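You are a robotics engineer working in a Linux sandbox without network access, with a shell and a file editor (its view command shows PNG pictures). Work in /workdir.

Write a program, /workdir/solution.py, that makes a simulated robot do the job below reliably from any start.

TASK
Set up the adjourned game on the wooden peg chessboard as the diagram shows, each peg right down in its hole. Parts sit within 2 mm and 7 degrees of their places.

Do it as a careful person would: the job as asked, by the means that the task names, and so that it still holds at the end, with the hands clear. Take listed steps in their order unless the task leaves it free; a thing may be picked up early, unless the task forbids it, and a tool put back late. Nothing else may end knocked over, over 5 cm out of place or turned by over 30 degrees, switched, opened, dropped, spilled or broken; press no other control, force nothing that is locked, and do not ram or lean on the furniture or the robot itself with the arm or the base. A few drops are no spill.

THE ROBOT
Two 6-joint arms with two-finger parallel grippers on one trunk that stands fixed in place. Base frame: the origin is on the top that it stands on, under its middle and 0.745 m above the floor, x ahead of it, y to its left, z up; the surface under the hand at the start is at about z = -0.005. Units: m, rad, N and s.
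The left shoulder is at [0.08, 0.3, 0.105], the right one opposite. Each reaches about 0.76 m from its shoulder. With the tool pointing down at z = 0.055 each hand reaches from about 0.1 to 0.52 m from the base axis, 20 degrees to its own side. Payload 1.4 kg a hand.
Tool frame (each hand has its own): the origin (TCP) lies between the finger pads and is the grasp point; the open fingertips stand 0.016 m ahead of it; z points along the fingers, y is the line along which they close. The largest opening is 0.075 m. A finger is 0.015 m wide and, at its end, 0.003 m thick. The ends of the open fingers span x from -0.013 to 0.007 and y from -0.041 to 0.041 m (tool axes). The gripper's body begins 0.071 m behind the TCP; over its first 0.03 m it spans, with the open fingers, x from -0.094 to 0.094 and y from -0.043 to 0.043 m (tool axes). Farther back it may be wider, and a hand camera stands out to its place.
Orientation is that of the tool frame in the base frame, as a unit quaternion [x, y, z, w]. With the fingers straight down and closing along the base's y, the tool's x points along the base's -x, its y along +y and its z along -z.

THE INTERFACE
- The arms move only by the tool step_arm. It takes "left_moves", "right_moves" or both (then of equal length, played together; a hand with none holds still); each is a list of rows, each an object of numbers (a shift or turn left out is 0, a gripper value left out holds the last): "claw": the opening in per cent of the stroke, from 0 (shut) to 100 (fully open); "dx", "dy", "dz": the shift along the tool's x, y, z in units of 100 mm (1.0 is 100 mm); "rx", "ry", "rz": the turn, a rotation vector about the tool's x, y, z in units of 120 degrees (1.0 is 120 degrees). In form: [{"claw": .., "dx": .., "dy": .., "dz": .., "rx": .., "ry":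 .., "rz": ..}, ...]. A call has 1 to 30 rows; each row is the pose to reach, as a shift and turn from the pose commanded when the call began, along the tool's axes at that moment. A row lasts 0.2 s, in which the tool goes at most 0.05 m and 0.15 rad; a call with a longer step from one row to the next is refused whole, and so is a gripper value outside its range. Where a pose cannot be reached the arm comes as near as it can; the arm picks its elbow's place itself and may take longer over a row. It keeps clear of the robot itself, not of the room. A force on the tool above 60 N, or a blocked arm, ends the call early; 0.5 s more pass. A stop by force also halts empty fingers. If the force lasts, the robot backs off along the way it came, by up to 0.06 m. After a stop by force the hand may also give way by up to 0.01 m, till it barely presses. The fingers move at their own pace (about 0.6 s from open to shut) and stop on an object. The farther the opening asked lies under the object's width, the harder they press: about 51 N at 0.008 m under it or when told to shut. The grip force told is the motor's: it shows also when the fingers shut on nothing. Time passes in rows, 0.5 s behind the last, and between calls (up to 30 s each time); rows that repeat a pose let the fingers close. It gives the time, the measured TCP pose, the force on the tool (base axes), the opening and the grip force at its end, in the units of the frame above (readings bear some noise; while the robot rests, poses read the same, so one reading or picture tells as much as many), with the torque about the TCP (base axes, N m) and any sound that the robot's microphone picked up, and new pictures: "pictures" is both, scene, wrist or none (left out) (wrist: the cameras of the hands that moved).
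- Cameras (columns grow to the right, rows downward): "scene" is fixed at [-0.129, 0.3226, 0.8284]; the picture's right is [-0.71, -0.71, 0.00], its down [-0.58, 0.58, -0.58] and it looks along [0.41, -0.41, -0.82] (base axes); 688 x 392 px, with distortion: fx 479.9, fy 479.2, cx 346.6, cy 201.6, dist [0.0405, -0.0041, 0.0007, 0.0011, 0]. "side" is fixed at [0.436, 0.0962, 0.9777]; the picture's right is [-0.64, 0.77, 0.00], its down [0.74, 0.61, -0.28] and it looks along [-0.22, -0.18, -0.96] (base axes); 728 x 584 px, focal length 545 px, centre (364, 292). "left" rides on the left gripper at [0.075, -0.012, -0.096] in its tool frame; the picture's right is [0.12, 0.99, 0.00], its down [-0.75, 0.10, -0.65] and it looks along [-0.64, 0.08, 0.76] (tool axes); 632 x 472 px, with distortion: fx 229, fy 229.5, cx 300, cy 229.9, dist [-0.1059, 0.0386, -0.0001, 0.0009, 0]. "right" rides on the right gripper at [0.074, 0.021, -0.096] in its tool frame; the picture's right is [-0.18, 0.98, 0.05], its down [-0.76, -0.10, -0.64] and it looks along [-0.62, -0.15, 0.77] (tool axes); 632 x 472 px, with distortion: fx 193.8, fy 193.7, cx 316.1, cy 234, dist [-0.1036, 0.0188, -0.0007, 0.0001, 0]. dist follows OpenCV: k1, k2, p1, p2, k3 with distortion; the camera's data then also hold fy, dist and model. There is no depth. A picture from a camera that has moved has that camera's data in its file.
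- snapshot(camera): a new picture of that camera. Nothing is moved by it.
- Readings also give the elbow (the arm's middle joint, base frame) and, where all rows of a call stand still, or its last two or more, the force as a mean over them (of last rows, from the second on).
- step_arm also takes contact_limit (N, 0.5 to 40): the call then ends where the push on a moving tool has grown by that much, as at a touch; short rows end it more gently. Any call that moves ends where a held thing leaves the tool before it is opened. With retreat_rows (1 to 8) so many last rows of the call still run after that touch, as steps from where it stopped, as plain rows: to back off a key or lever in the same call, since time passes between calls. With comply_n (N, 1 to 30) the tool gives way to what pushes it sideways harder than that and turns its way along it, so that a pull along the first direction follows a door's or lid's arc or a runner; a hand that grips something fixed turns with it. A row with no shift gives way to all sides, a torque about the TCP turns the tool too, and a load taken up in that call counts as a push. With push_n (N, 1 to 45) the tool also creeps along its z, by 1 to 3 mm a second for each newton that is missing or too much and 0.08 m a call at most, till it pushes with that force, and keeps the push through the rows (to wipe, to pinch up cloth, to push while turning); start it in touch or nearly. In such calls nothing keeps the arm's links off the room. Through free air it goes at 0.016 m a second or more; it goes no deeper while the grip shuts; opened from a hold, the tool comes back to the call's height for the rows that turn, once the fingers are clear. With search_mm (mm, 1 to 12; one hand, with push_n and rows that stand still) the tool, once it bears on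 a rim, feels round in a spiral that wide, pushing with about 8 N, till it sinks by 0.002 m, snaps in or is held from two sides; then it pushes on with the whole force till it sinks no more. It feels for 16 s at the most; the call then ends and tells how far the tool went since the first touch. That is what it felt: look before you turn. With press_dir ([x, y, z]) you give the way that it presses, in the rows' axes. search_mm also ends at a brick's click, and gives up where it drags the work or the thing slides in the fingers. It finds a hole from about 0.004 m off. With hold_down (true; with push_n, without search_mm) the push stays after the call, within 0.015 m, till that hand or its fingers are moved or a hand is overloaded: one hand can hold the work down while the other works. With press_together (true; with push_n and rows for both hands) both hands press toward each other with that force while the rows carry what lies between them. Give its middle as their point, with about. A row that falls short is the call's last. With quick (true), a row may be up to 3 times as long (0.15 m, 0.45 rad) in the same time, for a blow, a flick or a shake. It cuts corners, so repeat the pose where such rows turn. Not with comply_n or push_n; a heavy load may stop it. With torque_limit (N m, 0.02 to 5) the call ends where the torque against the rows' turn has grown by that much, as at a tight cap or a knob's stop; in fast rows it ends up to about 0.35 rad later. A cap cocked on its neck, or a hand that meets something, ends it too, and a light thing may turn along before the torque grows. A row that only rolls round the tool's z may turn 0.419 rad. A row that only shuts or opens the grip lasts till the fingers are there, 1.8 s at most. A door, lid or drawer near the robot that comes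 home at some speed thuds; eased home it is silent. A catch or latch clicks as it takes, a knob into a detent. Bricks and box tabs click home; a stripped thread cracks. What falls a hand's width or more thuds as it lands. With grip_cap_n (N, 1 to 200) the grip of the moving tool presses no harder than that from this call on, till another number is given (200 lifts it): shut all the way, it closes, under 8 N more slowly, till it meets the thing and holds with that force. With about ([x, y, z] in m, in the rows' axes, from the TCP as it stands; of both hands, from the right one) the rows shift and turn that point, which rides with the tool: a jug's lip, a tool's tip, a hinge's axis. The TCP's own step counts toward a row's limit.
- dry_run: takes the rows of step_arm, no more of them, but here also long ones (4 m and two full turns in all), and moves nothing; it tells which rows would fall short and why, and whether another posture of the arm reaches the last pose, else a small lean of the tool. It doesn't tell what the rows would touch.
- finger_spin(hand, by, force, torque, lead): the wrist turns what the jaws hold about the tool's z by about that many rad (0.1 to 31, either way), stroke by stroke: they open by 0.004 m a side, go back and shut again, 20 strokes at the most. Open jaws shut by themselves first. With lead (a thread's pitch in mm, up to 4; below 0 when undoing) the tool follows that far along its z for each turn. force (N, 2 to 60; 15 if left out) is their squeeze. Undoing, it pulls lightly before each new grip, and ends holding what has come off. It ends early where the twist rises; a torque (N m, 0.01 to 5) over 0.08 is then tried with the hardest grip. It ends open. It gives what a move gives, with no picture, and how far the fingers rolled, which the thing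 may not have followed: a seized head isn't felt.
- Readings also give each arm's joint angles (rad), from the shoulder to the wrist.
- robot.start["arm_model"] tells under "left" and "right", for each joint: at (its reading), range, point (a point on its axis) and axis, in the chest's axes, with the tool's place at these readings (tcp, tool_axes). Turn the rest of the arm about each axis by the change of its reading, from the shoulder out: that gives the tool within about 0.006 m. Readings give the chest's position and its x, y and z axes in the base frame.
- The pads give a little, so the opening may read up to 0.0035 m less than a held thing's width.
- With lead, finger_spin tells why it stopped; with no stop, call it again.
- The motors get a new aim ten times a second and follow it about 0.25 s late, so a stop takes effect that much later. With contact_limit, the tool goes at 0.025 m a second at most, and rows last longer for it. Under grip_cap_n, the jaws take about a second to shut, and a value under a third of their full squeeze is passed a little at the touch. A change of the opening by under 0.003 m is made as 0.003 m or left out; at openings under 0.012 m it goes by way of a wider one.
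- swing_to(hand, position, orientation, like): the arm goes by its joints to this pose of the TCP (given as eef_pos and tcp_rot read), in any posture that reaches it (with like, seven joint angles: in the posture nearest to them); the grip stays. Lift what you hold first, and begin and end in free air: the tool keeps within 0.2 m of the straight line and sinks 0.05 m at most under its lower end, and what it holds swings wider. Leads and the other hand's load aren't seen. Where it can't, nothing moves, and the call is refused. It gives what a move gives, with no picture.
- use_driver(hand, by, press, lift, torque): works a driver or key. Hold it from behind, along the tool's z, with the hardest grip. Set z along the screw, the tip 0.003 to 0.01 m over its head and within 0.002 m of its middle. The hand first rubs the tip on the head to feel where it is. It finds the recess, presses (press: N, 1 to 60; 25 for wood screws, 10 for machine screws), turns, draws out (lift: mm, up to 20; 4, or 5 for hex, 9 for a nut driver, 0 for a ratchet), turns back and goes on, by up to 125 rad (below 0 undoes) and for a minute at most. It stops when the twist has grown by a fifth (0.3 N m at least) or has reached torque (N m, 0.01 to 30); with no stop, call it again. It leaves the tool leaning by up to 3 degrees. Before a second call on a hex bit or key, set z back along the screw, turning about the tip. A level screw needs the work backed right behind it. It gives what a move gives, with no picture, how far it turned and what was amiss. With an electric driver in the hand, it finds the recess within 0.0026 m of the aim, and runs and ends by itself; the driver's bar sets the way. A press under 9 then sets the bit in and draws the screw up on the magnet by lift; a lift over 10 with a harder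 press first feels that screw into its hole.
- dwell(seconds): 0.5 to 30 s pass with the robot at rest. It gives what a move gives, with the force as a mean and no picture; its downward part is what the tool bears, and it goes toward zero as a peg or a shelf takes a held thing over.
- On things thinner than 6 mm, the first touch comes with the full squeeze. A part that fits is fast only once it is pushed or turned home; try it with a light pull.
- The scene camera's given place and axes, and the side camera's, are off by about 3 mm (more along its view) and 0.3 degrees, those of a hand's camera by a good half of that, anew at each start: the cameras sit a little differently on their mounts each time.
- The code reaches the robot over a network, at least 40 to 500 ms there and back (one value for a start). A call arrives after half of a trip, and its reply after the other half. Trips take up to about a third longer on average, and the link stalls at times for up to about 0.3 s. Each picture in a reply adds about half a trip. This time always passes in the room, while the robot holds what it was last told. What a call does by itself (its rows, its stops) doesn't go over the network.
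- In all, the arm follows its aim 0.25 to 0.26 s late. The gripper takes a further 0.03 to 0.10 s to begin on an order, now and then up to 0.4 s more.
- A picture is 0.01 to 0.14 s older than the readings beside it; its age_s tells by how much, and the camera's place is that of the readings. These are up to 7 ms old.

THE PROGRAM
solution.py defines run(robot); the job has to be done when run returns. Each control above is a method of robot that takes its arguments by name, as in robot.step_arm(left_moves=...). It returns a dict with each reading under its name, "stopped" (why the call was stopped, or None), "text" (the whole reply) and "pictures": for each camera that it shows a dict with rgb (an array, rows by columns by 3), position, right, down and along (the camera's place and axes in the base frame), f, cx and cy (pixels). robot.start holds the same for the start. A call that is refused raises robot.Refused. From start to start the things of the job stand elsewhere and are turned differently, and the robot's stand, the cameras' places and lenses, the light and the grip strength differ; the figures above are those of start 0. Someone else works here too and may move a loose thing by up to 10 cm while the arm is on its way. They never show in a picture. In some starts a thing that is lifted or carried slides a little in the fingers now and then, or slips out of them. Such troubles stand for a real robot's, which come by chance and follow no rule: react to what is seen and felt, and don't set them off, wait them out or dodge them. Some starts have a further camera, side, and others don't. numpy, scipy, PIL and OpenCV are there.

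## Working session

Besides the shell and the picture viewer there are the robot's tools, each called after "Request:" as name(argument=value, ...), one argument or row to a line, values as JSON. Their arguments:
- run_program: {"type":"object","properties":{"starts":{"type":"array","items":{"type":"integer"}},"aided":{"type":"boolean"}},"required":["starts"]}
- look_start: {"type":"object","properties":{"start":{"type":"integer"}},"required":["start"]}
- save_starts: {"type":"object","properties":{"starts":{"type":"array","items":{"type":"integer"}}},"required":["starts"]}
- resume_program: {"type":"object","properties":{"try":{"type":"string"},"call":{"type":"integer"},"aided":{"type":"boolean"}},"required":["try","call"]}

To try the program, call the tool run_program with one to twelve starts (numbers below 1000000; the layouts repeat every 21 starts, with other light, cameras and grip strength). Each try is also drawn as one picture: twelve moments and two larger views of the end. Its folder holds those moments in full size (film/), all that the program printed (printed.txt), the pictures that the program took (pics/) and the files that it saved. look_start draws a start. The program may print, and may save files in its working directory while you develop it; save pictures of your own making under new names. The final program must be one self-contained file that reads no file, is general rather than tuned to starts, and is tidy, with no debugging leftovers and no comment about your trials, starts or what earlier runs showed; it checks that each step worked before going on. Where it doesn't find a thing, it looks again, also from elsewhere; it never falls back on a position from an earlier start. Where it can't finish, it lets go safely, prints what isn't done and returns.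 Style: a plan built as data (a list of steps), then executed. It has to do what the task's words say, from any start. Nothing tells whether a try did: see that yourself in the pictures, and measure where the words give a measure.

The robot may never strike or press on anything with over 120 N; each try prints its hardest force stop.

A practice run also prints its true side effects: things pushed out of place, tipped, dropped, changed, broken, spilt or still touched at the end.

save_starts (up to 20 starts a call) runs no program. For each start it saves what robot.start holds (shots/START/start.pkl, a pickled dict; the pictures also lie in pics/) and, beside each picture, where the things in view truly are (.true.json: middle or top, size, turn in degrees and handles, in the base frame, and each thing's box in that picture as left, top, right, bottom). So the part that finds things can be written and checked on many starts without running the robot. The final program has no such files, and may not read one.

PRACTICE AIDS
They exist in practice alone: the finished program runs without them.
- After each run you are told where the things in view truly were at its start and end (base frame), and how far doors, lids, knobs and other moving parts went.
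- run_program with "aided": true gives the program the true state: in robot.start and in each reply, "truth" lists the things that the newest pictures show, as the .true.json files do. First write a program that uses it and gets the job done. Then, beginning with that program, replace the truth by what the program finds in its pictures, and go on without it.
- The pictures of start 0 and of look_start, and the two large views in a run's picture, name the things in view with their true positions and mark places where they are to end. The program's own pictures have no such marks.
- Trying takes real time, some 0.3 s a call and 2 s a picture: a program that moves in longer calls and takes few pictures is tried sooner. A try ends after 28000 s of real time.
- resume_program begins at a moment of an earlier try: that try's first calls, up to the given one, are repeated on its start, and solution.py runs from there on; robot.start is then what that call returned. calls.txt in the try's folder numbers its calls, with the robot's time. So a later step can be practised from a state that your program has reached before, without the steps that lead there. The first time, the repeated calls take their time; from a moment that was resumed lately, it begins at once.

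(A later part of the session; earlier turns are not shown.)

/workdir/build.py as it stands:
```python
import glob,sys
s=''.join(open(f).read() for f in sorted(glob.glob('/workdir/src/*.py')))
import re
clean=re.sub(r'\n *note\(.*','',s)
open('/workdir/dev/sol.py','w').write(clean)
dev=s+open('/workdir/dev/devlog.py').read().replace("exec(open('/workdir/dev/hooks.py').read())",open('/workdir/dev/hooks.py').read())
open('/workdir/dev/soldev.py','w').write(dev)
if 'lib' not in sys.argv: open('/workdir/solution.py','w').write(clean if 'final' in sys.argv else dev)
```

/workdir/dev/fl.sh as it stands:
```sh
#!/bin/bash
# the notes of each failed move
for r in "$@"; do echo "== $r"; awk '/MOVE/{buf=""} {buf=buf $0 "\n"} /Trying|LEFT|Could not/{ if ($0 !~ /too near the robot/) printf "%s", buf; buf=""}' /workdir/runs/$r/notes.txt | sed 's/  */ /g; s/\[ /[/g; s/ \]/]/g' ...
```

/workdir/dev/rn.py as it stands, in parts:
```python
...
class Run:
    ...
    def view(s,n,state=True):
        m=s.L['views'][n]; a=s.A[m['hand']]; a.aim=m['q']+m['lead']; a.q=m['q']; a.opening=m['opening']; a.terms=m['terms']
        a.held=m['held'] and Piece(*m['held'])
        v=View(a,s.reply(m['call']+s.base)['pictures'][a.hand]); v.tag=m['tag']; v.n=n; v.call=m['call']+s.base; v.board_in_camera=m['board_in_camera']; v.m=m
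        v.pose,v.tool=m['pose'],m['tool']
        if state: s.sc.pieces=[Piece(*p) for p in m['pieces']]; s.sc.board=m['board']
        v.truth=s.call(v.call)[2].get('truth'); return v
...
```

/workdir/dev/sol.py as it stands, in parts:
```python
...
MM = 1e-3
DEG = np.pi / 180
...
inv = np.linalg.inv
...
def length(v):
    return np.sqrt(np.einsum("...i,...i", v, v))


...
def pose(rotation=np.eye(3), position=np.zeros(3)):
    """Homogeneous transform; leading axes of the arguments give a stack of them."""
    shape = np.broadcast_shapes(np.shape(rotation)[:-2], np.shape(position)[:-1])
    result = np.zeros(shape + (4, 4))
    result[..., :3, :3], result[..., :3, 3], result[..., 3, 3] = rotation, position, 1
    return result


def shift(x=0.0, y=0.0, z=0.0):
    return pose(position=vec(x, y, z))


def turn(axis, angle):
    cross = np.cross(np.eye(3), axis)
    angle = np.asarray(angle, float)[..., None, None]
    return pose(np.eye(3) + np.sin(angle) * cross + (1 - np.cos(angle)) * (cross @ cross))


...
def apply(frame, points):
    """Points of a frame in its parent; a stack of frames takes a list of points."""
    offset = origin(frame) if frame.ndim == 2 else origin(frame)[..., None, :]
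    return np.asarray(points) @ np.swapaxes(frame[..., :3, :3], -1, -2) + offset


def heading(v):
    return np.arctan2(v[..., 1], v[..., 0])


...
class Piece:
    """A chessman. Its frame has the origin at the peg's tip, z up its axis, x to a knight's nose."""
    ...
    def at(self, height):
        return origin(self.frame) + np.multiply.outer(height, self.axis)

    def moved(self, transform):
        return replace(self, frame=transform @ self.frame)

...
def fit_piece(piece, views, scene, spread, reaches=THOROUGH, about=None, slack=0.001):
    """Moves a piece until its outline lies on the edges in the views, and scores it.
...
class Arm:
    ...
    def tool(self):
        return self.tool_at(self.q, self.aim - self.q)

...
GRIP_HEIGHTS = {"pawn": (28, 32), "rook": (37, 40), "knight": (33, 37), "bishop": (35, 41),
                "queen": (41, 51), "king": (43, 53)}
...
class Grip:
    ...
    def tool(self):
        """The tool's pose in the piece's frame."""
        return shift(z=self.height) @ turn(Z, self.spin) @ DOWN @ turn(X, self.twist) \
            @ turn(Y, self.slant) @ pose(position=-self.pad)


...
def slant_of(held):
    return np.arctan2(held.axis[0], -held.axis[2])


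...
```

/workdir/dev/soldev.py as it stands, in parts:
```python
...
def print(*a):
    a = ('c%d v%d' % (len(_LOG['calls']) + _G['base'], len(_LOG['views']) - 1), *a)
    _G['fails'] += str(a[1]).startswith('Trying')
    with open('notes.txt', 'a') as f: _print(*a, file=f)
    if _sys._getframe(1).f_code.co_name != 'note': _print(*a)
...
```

```bash
cd /workdir && ls runs | tail -20; dev/fl.sh 019_start1 019_start6 019_start7 019_start8 019_start9 019_start17 | head -220
```

```text
015_start3
015_start7
015_start9
016_start0
016_start11
016_start14
017_start0
017_start11
018_start0
018_start11
018_start14
018_start2
019_start1
019_start17
019_start3
019_start5
019_start6
019_start7
019_start8
019_start9
== 019_start1
c321 v63 MOVE cream rook e1 right cost 0.9 h37 slant-10 pad [-1. 7.] w14 open 28 at [252.6 119.4 22.6]
c326 v64 pick cream rook score 0.54>0.58 d [0.3 0.4 0.2] err[-1.3 0.7 0.8] tilt 0/0
c331 v64 grip [0.4 0.4 -0.9] 14.5
c334 v64 Trying anew: the cream rook slipped from the fingers
c586 v95 MOVE red knight f6 right cost 17.3 h37 slant-90 pad [-1. 10.] w19 open 33 swing at [122.7 -94.2 12.6]
c591 v96 pick red knight score 0.50>0.39 d [1.2 3.3 -0.4] yaw 149 err[-2. 1.7 5.2] tilt 94/98
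c596 v96 grip [-0.7 1. -1.5] 16.8
c601 v97 held score 0.57 dtip [-0.3 1.9 1.2] sl -94 w 16.8 yaw -161 err[-1.3 -0.8 1.1] tilt 86/88
c611 v97 Trying anew: stopped in row 8 (right hand): the held thing left the tool; the commanded pose is now the measured one
c659 v105 MOVE red knight f6 right cost 17.7 h37 slant-100 pad [-1. 10.] w19 open 33 swing at [129. -17.2 12.5]
c666 v106 pick red knight score 0.51>0.38 d [-1.7 -1.4 -0.4] yaw -91 err[-3.4 -1. 5.1] tilt 94/98
c671 v106 grip [0. -1.2 -0.6] 16.8
c676 v107 held score 0.63 dtip [-1.8 -2.1 1.5] sl -106 w 16.8 yaw -150 err[-0.2 0. -1.1] tilt 90/89
c685 v107 pushed [-0.3 -1.2 0.6] [-0.7 -9.5 15.7]
c688 v108 held score 0.64 dtip [-29.1 3. 47.1] sl -9 w 16.8 yaw -151 err[0.5 2.7 -1.5] tilt 49/50
c695 v109 held score 0.45 dtip [-0.9 -0. 0.7] sl -8 w 15.8 yaw -58 err[-1.5 2.5 -3.7] tilt 3/1
c697 v110 held score 0.52 dtip [0.1 -0.1 -0.2] sl -8 w 15.8 yaw -58 err[-1.2 2.5 -3.9] tilt 1/2
c700 v110 down [-0.1 0.7 4.8] True
c702 v111 held score 0.56 dtip [-0. 0. 0.1] sl -8 w 15.8 yaw -58 err[-1.1 2.3 -3.9] tilt 0/3
c705 v111 down [0. 0.7 4.6] True
c706 v111 press [-0.1 0.3 4.4]
c711 v112 put red knight score 0.51>0.21 d [3.4 4.7 -0.] yaw -92 err[4.1 -25.3 7.5] tilt 0/99
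c711 v112 Trying anew: the red knight does not show where it was put
== 019_start6
c143 v38 MOVE cream pawn a4 right cost 0.9 h28 slant-10 pad [-1. 7.] w14 open 28 at [439.7 -34.9 19.1]
c148 v39 pick cream pawn score 0.64>0.02 d [0.1 0.3 0.] err[52.7 39. -0.9] tilt 0/0
c148 v39 Trying anew: the cream pawn does not show where it was
c328 v65 MOVE red pawn a6 right cost 4.5 h28 slant-30 pad [-1. 7.] w14 open 28 at [539.5 -556. 18.9]
c333 v66 pick red pawn score 0.74>0.74 d [2.6 -1.7 0.1] err[89.8 124.4 -1.] tilt 0/0
c338 v66 grip [-0.8 -0.4 -0.6] 15.2
c344 v67 held score 0.69 dtip [0.1 -0.9 -2.3] sl -32 w 15.2 err[196.7 389.6 90.3] tilt 3/0
c346 v68 held score 0.67 dtip [0.4 0.2 -0.3] sl -33 w 15.2 err[193.2 391.4 40.8] tilt 3/0
c352 v68 down [8.8 0.7 6.] True
c354 v69 held score 0.62 dtip [8.1 0. -2.8] sl -60 w 11.2 err[195.7 391.4 35.] tilt 27/0
c360 v69 down [-0.4 1.6 7.8] True
c362 v70 held score 0.55 dtip [-0.5 -0.1 0.5] sl -60 w 11.2 err[196.1 391. 40.7] tilt 0/0
c365 v70 down [-0.2 0.6 8.8] True
c367 v71 held score 0.55 dtip [-0.3 -0.1 0.4] sl -59 w 11.2 err[195.6 390.3 39.7] tilt 0/0
c370 v71 down [0.7 1.2 8.7] True
c372 v72 held score 0.54 dtip [-0.2 0.1 0.4] sl -59 w 11.2 err[195.4 389.5 39.8] tilt 1/0
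c378 v72 down [1.1 0.4 8.6] True
c380 v73 held score 0.50 dtip [0. -0.1 -0.1] sl -60 w 11.2 err[194.1 389.4 38.3] tilt 0/0
c383 v73 down [0.5 0.3 8.8] True
c383 v73 Trying anew: the peg of the red pawn did not find its hole
c414 v79 MOVE red pawn a6 right cost 4.2 h32 slant-100 pad [-1. 10.] w14 open 28 swing at [204.3 -442.8 8.2]
c419 v80 pick red pawn score 0.64>0.72 d [1. -0.1 -0.1] err[-12.6 182.6 -11.9] tilt 100/0
c427 v80 grip [-1.2 -0.4 -1.3] 11.6
c432 v81 held score 0.63 dtip [0.5 -0.7 -0.5] sl -100 w 11.6 err[19.3 623.3 162.1] tilt 86/0
c441 v81 pushed [2.6 1.6 0.8] [-1.3 -2.5 3.]
c444 v82 held score 0.58 dtip [-24.8 0.1 34.] sl -16 w 11.6 err[33.2 636.9 156.7] tilt 45/0
c451 v83 held score 0.45 dtip [0.1 -0.2 0.2] sl -17 w 11.2 err[195. 394.2 91.8] tilt 1/0
c453 v84 held score 0.59 dtip [-0.4 0.2 0.1] sl -16 w 11.2 err[197.2 390.6 39.5] tilt 0/0
c465 v84 down [-0.8 1.4 7.5] True
c467 v85 held score 0.62 dtip [1. 0.2 -1.4] sl -19 w 11.2 err[193.7 390.8 36.6] tilt 3/0
c473 v85 down [-0.2 0.4 8.4] True
c475 v86 held score 0.54 dtip [0.1 0.1 -0.] sl -19 w 11.2 err[195.2 389.8 37.4] tilt 1/0
c481 v86 down [-0.4 -0.1 8.6] True
c483 v87 held score 0.58 dtip [0. -0.1 -0.1] sl -19 w 11.2 err[195.4 390.8 36.8] tilt 0/0
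c489 v87 down [1.4 -0.3 9.4] True
c491 v88 held score 0.55 dtip [-0.1 0.1 -0.2] sl -19 w 11.2 err[196.2 390.7 36.3] tilt 0/0
c497 v88 down [-1.4 -0.7 8.4] True
c499 v89 held score 0.60 dtip [-0.8 0. -0.] sl -17 w 11.2 err[195.7 391.6 37.4] tilt 1/0
c508 v89 down [0.4 -0.2 9.2] True
c508 v89 Trying anew: the peg of the red pawn did not find its hole
c792 v137 MOVE red knight f6 right cost 6.4 h37 slant-30 pad [-1. 7.] w11 open 25 at [539.9 -598. 23.2]
c797 v138 pick red knight score 0.53>0.61 d [1.9 0.2 0.] yaw 103 err[3.6 0.3 -0.7] tilt 2/0
c802 v138 grip [-0.3 -0.5 -0.6] 8.8
c808 v139 held score 0.50 dtip [-1.3 -1. -0.] sl -29 w 8.8 yaw -1 err[-0.6 -3.4 -3.4] tilt 1/1
c810 v140 held score 0.66 dtip [-0.3 -0.1 -0.8] sl -29 w 8.8 yaw 0 err[0.2 -3.2 -2.2] tilt 1/0
c822 v140 down [-0.4 -1. 6.8] True
c824 v141 held score 0.61 dtip [0.1 -0. 0.2] sl -30 w 8.8 yaw 0 err[-0.6 -3.2 -2.8] tilt 1/1
c830 v141 down [-0.4 -0.1 6.7] True
c832 v142 held score 0.64 dtip [-0.3 -0. 0.8] sl -29 w 8.8 yaw -1 err[0.2 -3.3 -2.5] tilt 1/0
c835 v142 down [0.3 0.5 6.1] True
c836 v142 press [0. 0.5 5.4]
c841 v143 put red knight score 0.53>0.15 d [3.5 2.7 0.] yaw 80 err[2.7 35.8 6.5] tilt 0/97
c841 v143 Trying anew: the red knight does not show where it was put
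== 019_start7
c448 v73 MOVE red knight f6 right cost 5.1 h33 slant-10 pad [-1. 7.] w11 open 25 at [405.6 -350.6 22.]
c453 v74 pick red knight score 0.45>0.60 d [2. -0.5 -0.1] yaw 72 err[3.1 -0. -2.1] tilt 1/0
c458 v74 grip [0.8 0.1 0.2] 8.8
c464 v75 held score 0.61 dtip [-3.7 -0.2 0.9] sl -4 w 8.8 yaw 10 err[-0.4 -1.6 -4.8] tilt 6/5
c466 v76 held score 0.65 dtip [-0.7 -0.2 0.4] sl -3 w 8.8 yaw 10 err[-0.1 -1.8 -4.2] tilt 7/1
c469 v76 down [0.2 0.5 4.8] True
c471 v77 held score 0.66 dtip [0. 0.1 0.] sl -3 w 8.8 yaw 10 err[-0.2 -1.8 -5.2] tilt 0/6
c477 v77 down [0. 0.2 5.1] True
c478 v77 press [-0.5 0.3 4.8]
c483 v78 put red knight score 0.45>0.03 d [1.7 3.6 0.] yaw -66 err[-7.8 41.2 7.5] tilt 0/96
c483 v78 Trying anew: the red knight does not show where it was put
c705 v131 MOVE red bishop c5 left cost 4.0 h41 slant-100 pad [-1. 10.] w14 open 28 swing at [145.8 -17.9 12.7]
c712 v132 pick red bishop score 0.61>0.43 d [-1.5 3.6 -0.4] err[-2. 0.3 4.2] tilt 94/97
c717 v132 grip [-1. -0.2 -1.] 12.6
c722 v133 held score 0.56 dtip [-2.2 -0.1 1.3] sl -102 w 12.6 err[0.4 1.6 0.8] tilt 88/89
c731 v133 pushed [3.4 -2.4 0.3] [-0.3 3.5 5.9]
c734 v134 held score 0.57 dtip [-26.9 3.2 45.5] sl -18 w 12.6 err[3.3 -4. -4.4] tilt 42/41
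c741 v134 pushed [4.3 -5.4 -1.7] [-1.3 0.1 0.7]
c744 v135 held score 0.63 dtip [-11.2 0.3 2.7] sl -1 w 12.6 err[4.1 -4.8 -4.2] tilt 44/44
c751 v136 held score 0.54 dtip [0.1 0.3 -0.5] sl -0 w 12.2 err[3.4 -1.7 -5.2] tilt 7/10
c753 v137 held score 0.57 dtip [-0.2 -0.1 -0.4] sl 1 w 12.2 err[2.9 -1.7 -5.9] tilt 2/4
c756 v137 down [-0.7 0.4 3.6] True
c758 v138 held score 0.61 dtip [0.4 -0.2 -0.4] sl 0 w 12.2 err[2.1 -0.8 -5.3] tilt 0/2
c764 v138 down [0. -0.6 3.5] True
c765 v138 press [-0.5 0. 3.7]
c770 v139 put red bishop score 0.61>0.18 d [1.5 4.6 -0.] err[-26.4 7.6 9.] tilt 0/97
c770 v139 Trying anew: the red bishop does not show where it was put
c984 v170 MOVE cream king g1 left cost 5.0 h53 slant-90 pad [-1. 10.] w14 open 28 swing at [126.9 51.7 8.]
c991 v171 pick cream king score 0.56>0.68 d [-0.7 -1. -0.] err[-2.2 -1.2 -0.] tilt 93/94
c996 v171 grip [-1.1 -1. -1.2] 12.5
c999 v171 Trying anew: the cream king slipped from the fingers
c1039 v181 MOVE cream king g1 right cost 8.6 h53 slant-110 pad [-4. 11.] w14 open 22 swing at [177.7 63.6 8.4]
c1044 v182 pick cream king score 0.52>0.75 d [-0.7 -0.1 0.1] err[-2. 1.1 -0.5] tilt 94/94
c1049 v182 grip [-0.8 0.1 -0.5] 13.6
c1054 v183 held score 0.69 dtip [-0.9 0.3 -1.3] sl -111 w 13.6 err[-0.2 -2.3 0.5] tilt 95/94
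c1063 v183 pushed [4.4 -5.1 11.1] [1.2 -6.2 10.]
c1066 v184 held score 0.50 dtip [-27.7 -1.4 62.] sl -23 w 13.6 err[4.2 5.6 -5.] tilt 46/45
c1073 v184 pushed [0.9 -2.7 6.5] [-0.5 -4. 5.1]
c1076 v185 held score 0.41 dtip [-17.4 0.4 1.8] sl -4 w 13.6 err[7.6 6.1 -3.9] tilt 47/51
c1083 v186 held score 0.51 dtip [-6.8 0.5 7.8] sl 5 w 13.3 err[11. -0.4 -13.9] tilt 9/15
c1087 v187 held score 0.41 dtip [0.6 -0.6 -0.8] sl 5 w 13.3 err[8.2 -0.6 -13.7] tilt 4/10
c1089 v188 held score 0.39 dtip [1. 0.1 -1.] sl 4 w 13.3 err[7.5 -0.3 -13.4] tilt 1/6
c1095 v188 down [-0.6 0.1 -2.7] True
c1096 v188 press [1. -1.2 -4.7]
c1101 v189 put cream king score 0.52>0.16 d [5.6 -1.4 0.] err[76.9 12.6 36.] tilt 0/94
c1101 v189 Trying anew: the cream king does not show where it was put
== 019_start8
c457 v73 MOVE red knight f6 right cost 0.6 h33 slant-10 pad [-1. 7.] w11 open 25 at [475.8 -260. 22.6]
c464 v74 pick red knight score 0.43>0.33 d [-0.4 0.8 -0.1] yaw -155 err[-0.4 -1.6 -1.5] tilt 0/0
c472 v74 grip [0.1 -2.3 -3.3] 0.0
c473 v74 Trying anew: the fingers missed the red knight
c505 v83 MOVE red knight f6 right cost 35.4 h24 slant0 pad [2. 11.] w47 open 49 stopover at [511.5 -239.8 6.5]
c510 v84 pick red knight score 0.53>0.45 d [-0.5 -1.5 -0.3] yaw -59 err[0.5 -3.2 -1.8] tilt 101/98
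c515 v84 grip [0.4 -1. -0.5] 47.0
c527 v85 put red knight score 0.53>0.15 d [-2.4 -0.5 -0.2] yaw 0 err[-1.5 -1.8 4.7] tilt 94/98
c527 v85 Trying anew: the red knight does not show where it was put
c738 v122 MOVE cream bishop b3 left cost 3.9 h41 slant-100 pad [-1. 10.] w14 open 28 swing at [129. 121.6 12.7]
c743 v123 pick cream bishop score 0.63>0.68 d [-3.4 -1.6 -0.3] err[-1.1 -0.8 4.5] tilt 94/97
c748 v123 grip [0.2 -1. -0.1] 12.6
c753 v124 held score 0.60 dtip [0. -1.9 -1.3] sl -102 w 12.6 err[-0.9 3.8 1.7] tilt 91/91
c762 v124 pushed [3.8 0.9 6.6] [0.9 2.8 6.]
c765 v125 held score 0.48 dtip [-27.3 1.7 46.2] sl -15 w 12.6 err[1.3 -2.4 -2.2] tilt 47/46
c772 v126 held score 0.33 dtip [-1.4 0.5 -1.3] sl -13 w 12.2 err[-0.7 -2.1 -1.] tilt 2/2
c774 v127 held score 0.21 dtip [-1. -0.1 0.4] sl -11 w 12.2 err[-0.8 -3.3 -1.8] tilt 4/1
c783 v127 down [-0.6 -0. 6.5] True
c785 v128 held score 0.22 dtip [-1.2 -0.6 0.2] sl -10 w 12.2 err[-1.5 -3. -2.] tilt 2/2
c788 v128 down [-0.2 -0.5 5.8] True
c789 v128 press [-0.4 -0.4 5.3]
c794 v129 put cream bishop score 0.63>0.10 d [3.6 5.7 -0.] err[15.2 37.2 9.] tilt 0/97
c794 v129 Trying anew: the cream bishop does not show where it was put
== 019_start9
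c476 v75 MOVE red knight f6 right cost 5.4 h33 slant-10 pad [-1. 7.] w11 open 25 at [404.3 -194. 21.6]
c481 v76 pick red knight score 0.42>0.52 d [1.3 0.6 -0.1] yaw 140 err[2.8 1.3 -1.5] tilt 1/0
c489 v76 grip [-1. -0.5 -2.7] 9.0
c495 v77 held score 0.49 dtip [-2. -0.2 0.9] sl -6 w 8.6 yaw 29 err[1. -1.7 -2.6] tilt 3/1
c497 v78 held score 0.60 dtip [-1. -0.4 1.] sl -4 w 8.6 yaw 29 err[0.9 -1.6 -3.6] tilt 6/0
c500 v78 down [1.1 0.7 5.] True
c502 v79 held score 0.63 dtip [-0.1 0.3 -0.1] sl -4 w 8.6 yaw 29 err[0.4 -1.5 -4.] tilt 1/6
c508 v79 down [0.4 1.2 4.4] True
c509 v79 press [0.1 1.1 3.9]
c514 v80 put red knight score 0.42>0.07 d [2.7 2.8 -0.] yaw 92 err[12.7 36.6 7.5] tilt 0/98
c514 v80 Trying anew: the red knight does not show where it was put
c575 v91 MOVE red knight f6 right cost 11.9 h37 slant-90 pad [-1. 10.] w19 open 33 swing at [328.1 -322.8 12.8]
c580 v92 pick red knight score 0.33>0.17 d [-0.9 -3.9 -0.1] yaw -81 err[0.5 -3.9 5.7] tilt 94/98
c580 v92 Trying anew: the red knight does not show where it was
c721 v121 MOVE cream bishop b3 left cost 9.8 h41 slant-100 pad [-4. 11.] w14 open 22 swing at [303.8 256.3 14.2]
c728 v122 pick cream bishop score 0.59>0.44 d [-2.1 1.1 0.1] err[-4.6 1.9 0.3] tilt 69/70
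c733 v122 grip [-0.1 -0.4 1.] 12.2
c738 v123 held score 0.61 dtip [1.6 -1.4 -3.9] sl -101 w 12.2 err[-0.6 1.1 1.3] tilt 90/89
c747 v123 pushed [1.4 -12.6 -13.3] [-1.6 -0.1 2.5]
c750 v124 held score 0.57 dtip [-33.7 3.7 44.4] sl -9 w 12.2 err[3.1 -2.5 -1.3] tilt 45/44
c757 v125 held score 0.40 dtip [0.9 0. -1.9] sl -10 w 12.2 err[2.5 0.9 0.2] tilt 2/12
c759 v126 held score 0.53 dtip [0.7 -0.5 -1.6] sl -12 w 12.2 err[2.4 0.2 1.4] tilt 3/12
c762 v126 down [-0.6 0.2 9.6] True
c764 v127 held score 0.56 dtip [1. -0.1 -1.4] sl -13 w 12.2 err[2.3 -0. 2.8] tilt 2/14
c767 v127 down [-0. 0.1 10.] True
c769 v128 held score 0.58 dtip [0.8 -0.4 -1.2] sl -14 w 12.2 err[2.6 0.4 2.9] tilt 1/16
c772 v128 down [0.2 -0.2 10.4] True
c774 v129 held score 0.55 dtip [0.7 -0.1 -1.1] sl -15 w 12.2 err[3.6 0.4 2.3] tilt 1/17
c780 v129 down [-0.6 -0.7 9.3] True
c782 v130 held score 0.60 dtip [0.5 -0.4 -0.9] sl -15 w 12.2 err[2.7 0.4 2.3] tilt 0/18
c788 v130 down [0.3 -0.2 9.9] True
c790 v131 held score 0.60 dtip [0.3 -0.1 -0.5] sl -15 w 12.2 err[3.8 -0. 1.7] tilt 0/19
c799 v131 down [0.5 -0.8 9.4] True
c799 v131 Trying anew: the peg of the cream bishop did not find its hole
== 019_start17
c114 v31 MOVE cream pawn a4 left cost 0.0 h28 slant-10 pad [-1. 7.] w14 open 28 at [336.3 252.3 20.1]
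c121 v32 pick cream pawn score 0.69>0.06 d [-0.4 -1.4 0.] err[-95.5 -18.3 12.1] tilt 1/99
c121 v32 Trying anew: the cream pawn does not show where it was
c174 v43 MOVE cream pawn a4 left cost 3.8 h32 slant-100 pad [-1. 10.] w14 open 28 swing at [408.4 268.8 13.1]
c179 v44 pick cream pawn score 0.71>0.39 d [1.6 4.4 -0.1] err[1.6 2.2 5.] tilt 94/99
c184 v44 grip [0.4 1.7 -2.8] 11.4
c187 v44 Trying anew: the cream pawn slipped from the fingers
c402 v78 MOVE cream rook e1 left cost 1.2 h37 slant0 pad [-1. 7.] w14 open 28 at [509.3 238. 23.7]
c409 v79 pick cream rook score 0.78>0.66 d [-0.7 0.1 0.] err[-0. -0.6 1.7] tilt 1/0
c417 v79 grip [0.5 -1.4 0.5] 0.0
c418 v79 Trying anew: the fingers missed the cream rook
c474 v90 MOVE cream rook e1 left cost 3.8 h40 slant-100 pad [-1. 10.] w14 open 28 swing at [145.9 98.6 12.9]
c479 v91 pick cream rook score 0.73>0.74 d [-4.4 -3.1 -0.2] err[-1.1 -0.7 3.7] tilt 94/94
c484 v91 grip [-0.6 -1.4 -0.6] 14.6
c485 v91 Trying anew: the cream rook slipped from the fingers
```

```bash
cd /workdir/dev && python ../build.py lib && cat > heldx.py <<'E'
from rn import *
import glob,os
rows={}
SP={'old':(0.03,0.1,0.05,0.002,0.001,0.003),'a':(0.01,0.02,0.03,0.002,0.001,0.0004),'b':(0.01,0.01,0.02,0.002,0.001,0.0002)}
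for r in sorted(glob.glob('/workdir/runs/019_*')):
    R=Run(os.path.basename(r)); V=R.L['views']
    for n,m in enumerate(V):
        if m['tag']!='measure_held' or V[n-1]['held'] or not m['held']: continue
        h=Piece(*m['held'])
        if abs(slant_of(h))>.7: continue
        v=R.view(n); T=[t for t in v.truth if t['name'].startswith(f'{h.colour} peg {h.kind}')]; b=[t for t in v.truth if 'chessboard' in t['name']]
        if not T or not b or v.board_in_camera is None: continue
        b=b[0]; B=v.pose@v.board_in_camera
        k=np.round((heading(B[:3,0])-b['yaw']*DEG)/(np.pi/2)); W=B@turn(Z,-k*np.pi/2)@inv(shift(*b['centre'][:2],b['centre'][2]+.011)@turn(Z,b['yaw']*DEG))
        p=h.moved(v.tool); c=min((apply(W,t['centre']) for t in T),key=lambda c:length(c-p.middle))
        if length(c-p.middle)>.02: continue
        def rec(name,s):
            e=v.tool[:3,:3].T@(s.middle-c); rows.setdefault((name,h.colour,h.kind),[]).append([*e/MM,(slant_of(s.moved(inv(v.tool)))-slant_of(h))/DEG,s.score*100])
        rec('prior',p)
        for name,sp in SP.items():
            rec(name,fit_piece(p,[v],R.sc,sp,about=pose(v.tool[:3,:3],p.at(GRIP_HEIGHTS[h.kind][0]*MM)),slack=1e-4))
for k in sorted(rows,key=lambda k:k[1:]):
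    a=np.array(rows[k]); print('%-6s %-5s %-6s'%k,len(a),'mean',a.mean(0),'sd',a.std(0),'min score %.0f'%a[:,4].min())
E
python heldx.py
```

```text
prior  cream bishop 3 mean [-0.9 -1.   0.9  0.  65.6] sd [0.4 0.1 1.2 0.  3.8] min score 62
old    cream bishop 3 mean [-0.4 -0.5  0.2  0.6 58.2] sd [0.3 0.3 0.7 0.5 4.1] min score 53
a      cream bishop 3 mean [-0.8 -0.4  0.8  0.  54.8] sd [0.5 0.4 1.2 0.1 3.1] min score 52
b      cream bishop 3 mean [-0.8 -0.4  0.9 -0.  55.5] sd [0.5 0.4 1.2 0.  3.6] min score 52
prior  cream knight 8 mean [-0.3 -0.2  1.2  0.  56.5] sd [ 1.2  0.6  1.2  0.  13.7] min score 28
old    cream knight 8 mean [-0.3 -0.1  0.6  0.2 51. ] sd [0.7 0.6 1.1 1.3 8.4] min score 34
a      cream knight 8 mean [-0.7 -0.1  1.2  0.  48.6] sd [0.8 0.6 1.1 0.3 8.2] min score 32
b      cream knight 8 mean [-0.7 -0.1  1.2  0.  48.3] sd [0.8 0.5 1.2 0.1 8.1] min score 32
prior  cream pawn   20 mean [ 0.1 -0.2 -0.1  0.  61.7] sd [0.8 0.7 0.8 0.  6.8] min score 45
old    cream pawn   20 mean [ 0.2 -0.1 -0.8 -0.3 55.9] sd [ 0.6  0.6  0.8  1.4 12.1] min score 21
a      cream pawn   20 mean [-0.2 -0.1 -0.1 -0.1 53. ] sd [ 0.7  0.6  0.8  0.2 12. ] min score 22
b      cream pawn   20 mean [-0.2 -0.1 -0.1 -0.  52.7] sd [ 0.7  0.6  0.8  0.1 12. ] min score 22
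prior  cream rook   6 mean [ 0.3 -0.5 -0.1 -0.  56.1] sd [ 0.9  0.4  0.9  0.  12.7] min score 37
old    cream rook   6 mean [ 0.1 -0.6 -0.7  0.5 43. ] sd [ 0.3  0.3  1.   0.9 16.6] min score 7
a      cream rook   6 mean [-0.3 -0.6 -0.2  0.  40.4] sd [ 0.5  0.4  0.9  0.1 15.3] min score 7
b      cream rook   6 mean [-0.3 -0.6 -0.2  0.  40.6] sd [ 0.5  0.5  0.9  0.  15.5] min score 7
prior  red   bishop 5 mean [-0.1  0.   1.6  0.  65.7] sd [0.6 0.2 1.2 0.  8.5] min score 57
old    red   bishop 5 mean [-0.4 -0.1  0.9  1.1 58.1] sd [0.5 0.3 0.9 0.6 9.8] min score 47
a      red   bishop 5 mean [-0.9 -0.1  1.6  0.3 55.1] sd [0.7 0.3 1.1 0.2 9.4] min score 47
b      red   bishop 5 mean [-0.9 -0.1  1.6  0.1 53.8] sd [0.7 0.3 1.1 0.1 9.2] min score 45
prior  red   knight 8 mean [-0.5  0.   2.1 -0.  55. ] sd [0.6 0.5 1.5 0.  6.3] min score 47
old    red   knight 8 mean [-1.  -0.1  2.   1.5 60.1] sd [0.7 0.5 1.4 2.3 6.2] min score 49
a      red   knight 8 mean [-1.3 -0.1  2.1  0.  59. ] sd [0.9 0.5 1.5 0.1 5.4] min score 50
b      red   knight 8 mean [-1.3 -0.1  2.1  0.  59.1] sd [0.9 0.5 1.5 0.  5. ] min score 52
prior  red   pawn   15 mean [-0.4  0.   1.1  0.  71.7] sd [0.8 0.7 1.8 0.  4.7] min score 60
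old    red   pawn   15 mean [-0.6 -0.1  0.8  1.1 60.6] sd [0.9 0.5 1.1 2.  8.3] min score 44
a      red   pawn   15 mean [-0.9 -0.1  1.1  0.1 57.6] sd [1.1 0.6 1.8 0.2 8.9] min score 43
b      red   pawn   15 mean [-0.9 -0.2  1.1  0.  57.6] sd [1.1 0.6 1.8 0.  8.8] min score 43
prior  red   rook   7 mean [-0.6  0.2  1.8 -0.  67.2] sd [0.6 0.7 0.8 0.  4.5] min score 58
old    red   rook   7 mean [-1.3 -0.   2.   2.5 68. ] sd [0.5 0.5 0.9 1.2 3.4] min score 62
a      red   rook   7 mean [-1.5  0.   1.8  0.3 65.5] sd [0.6 0.4 0.7 0.3 2.8] min score 62
b      red   rook   7 mean [-1.5  0.   1.8  0.1 65.3] sd [0.6 0.5 0.8 0.1 2.8] min score 61
```

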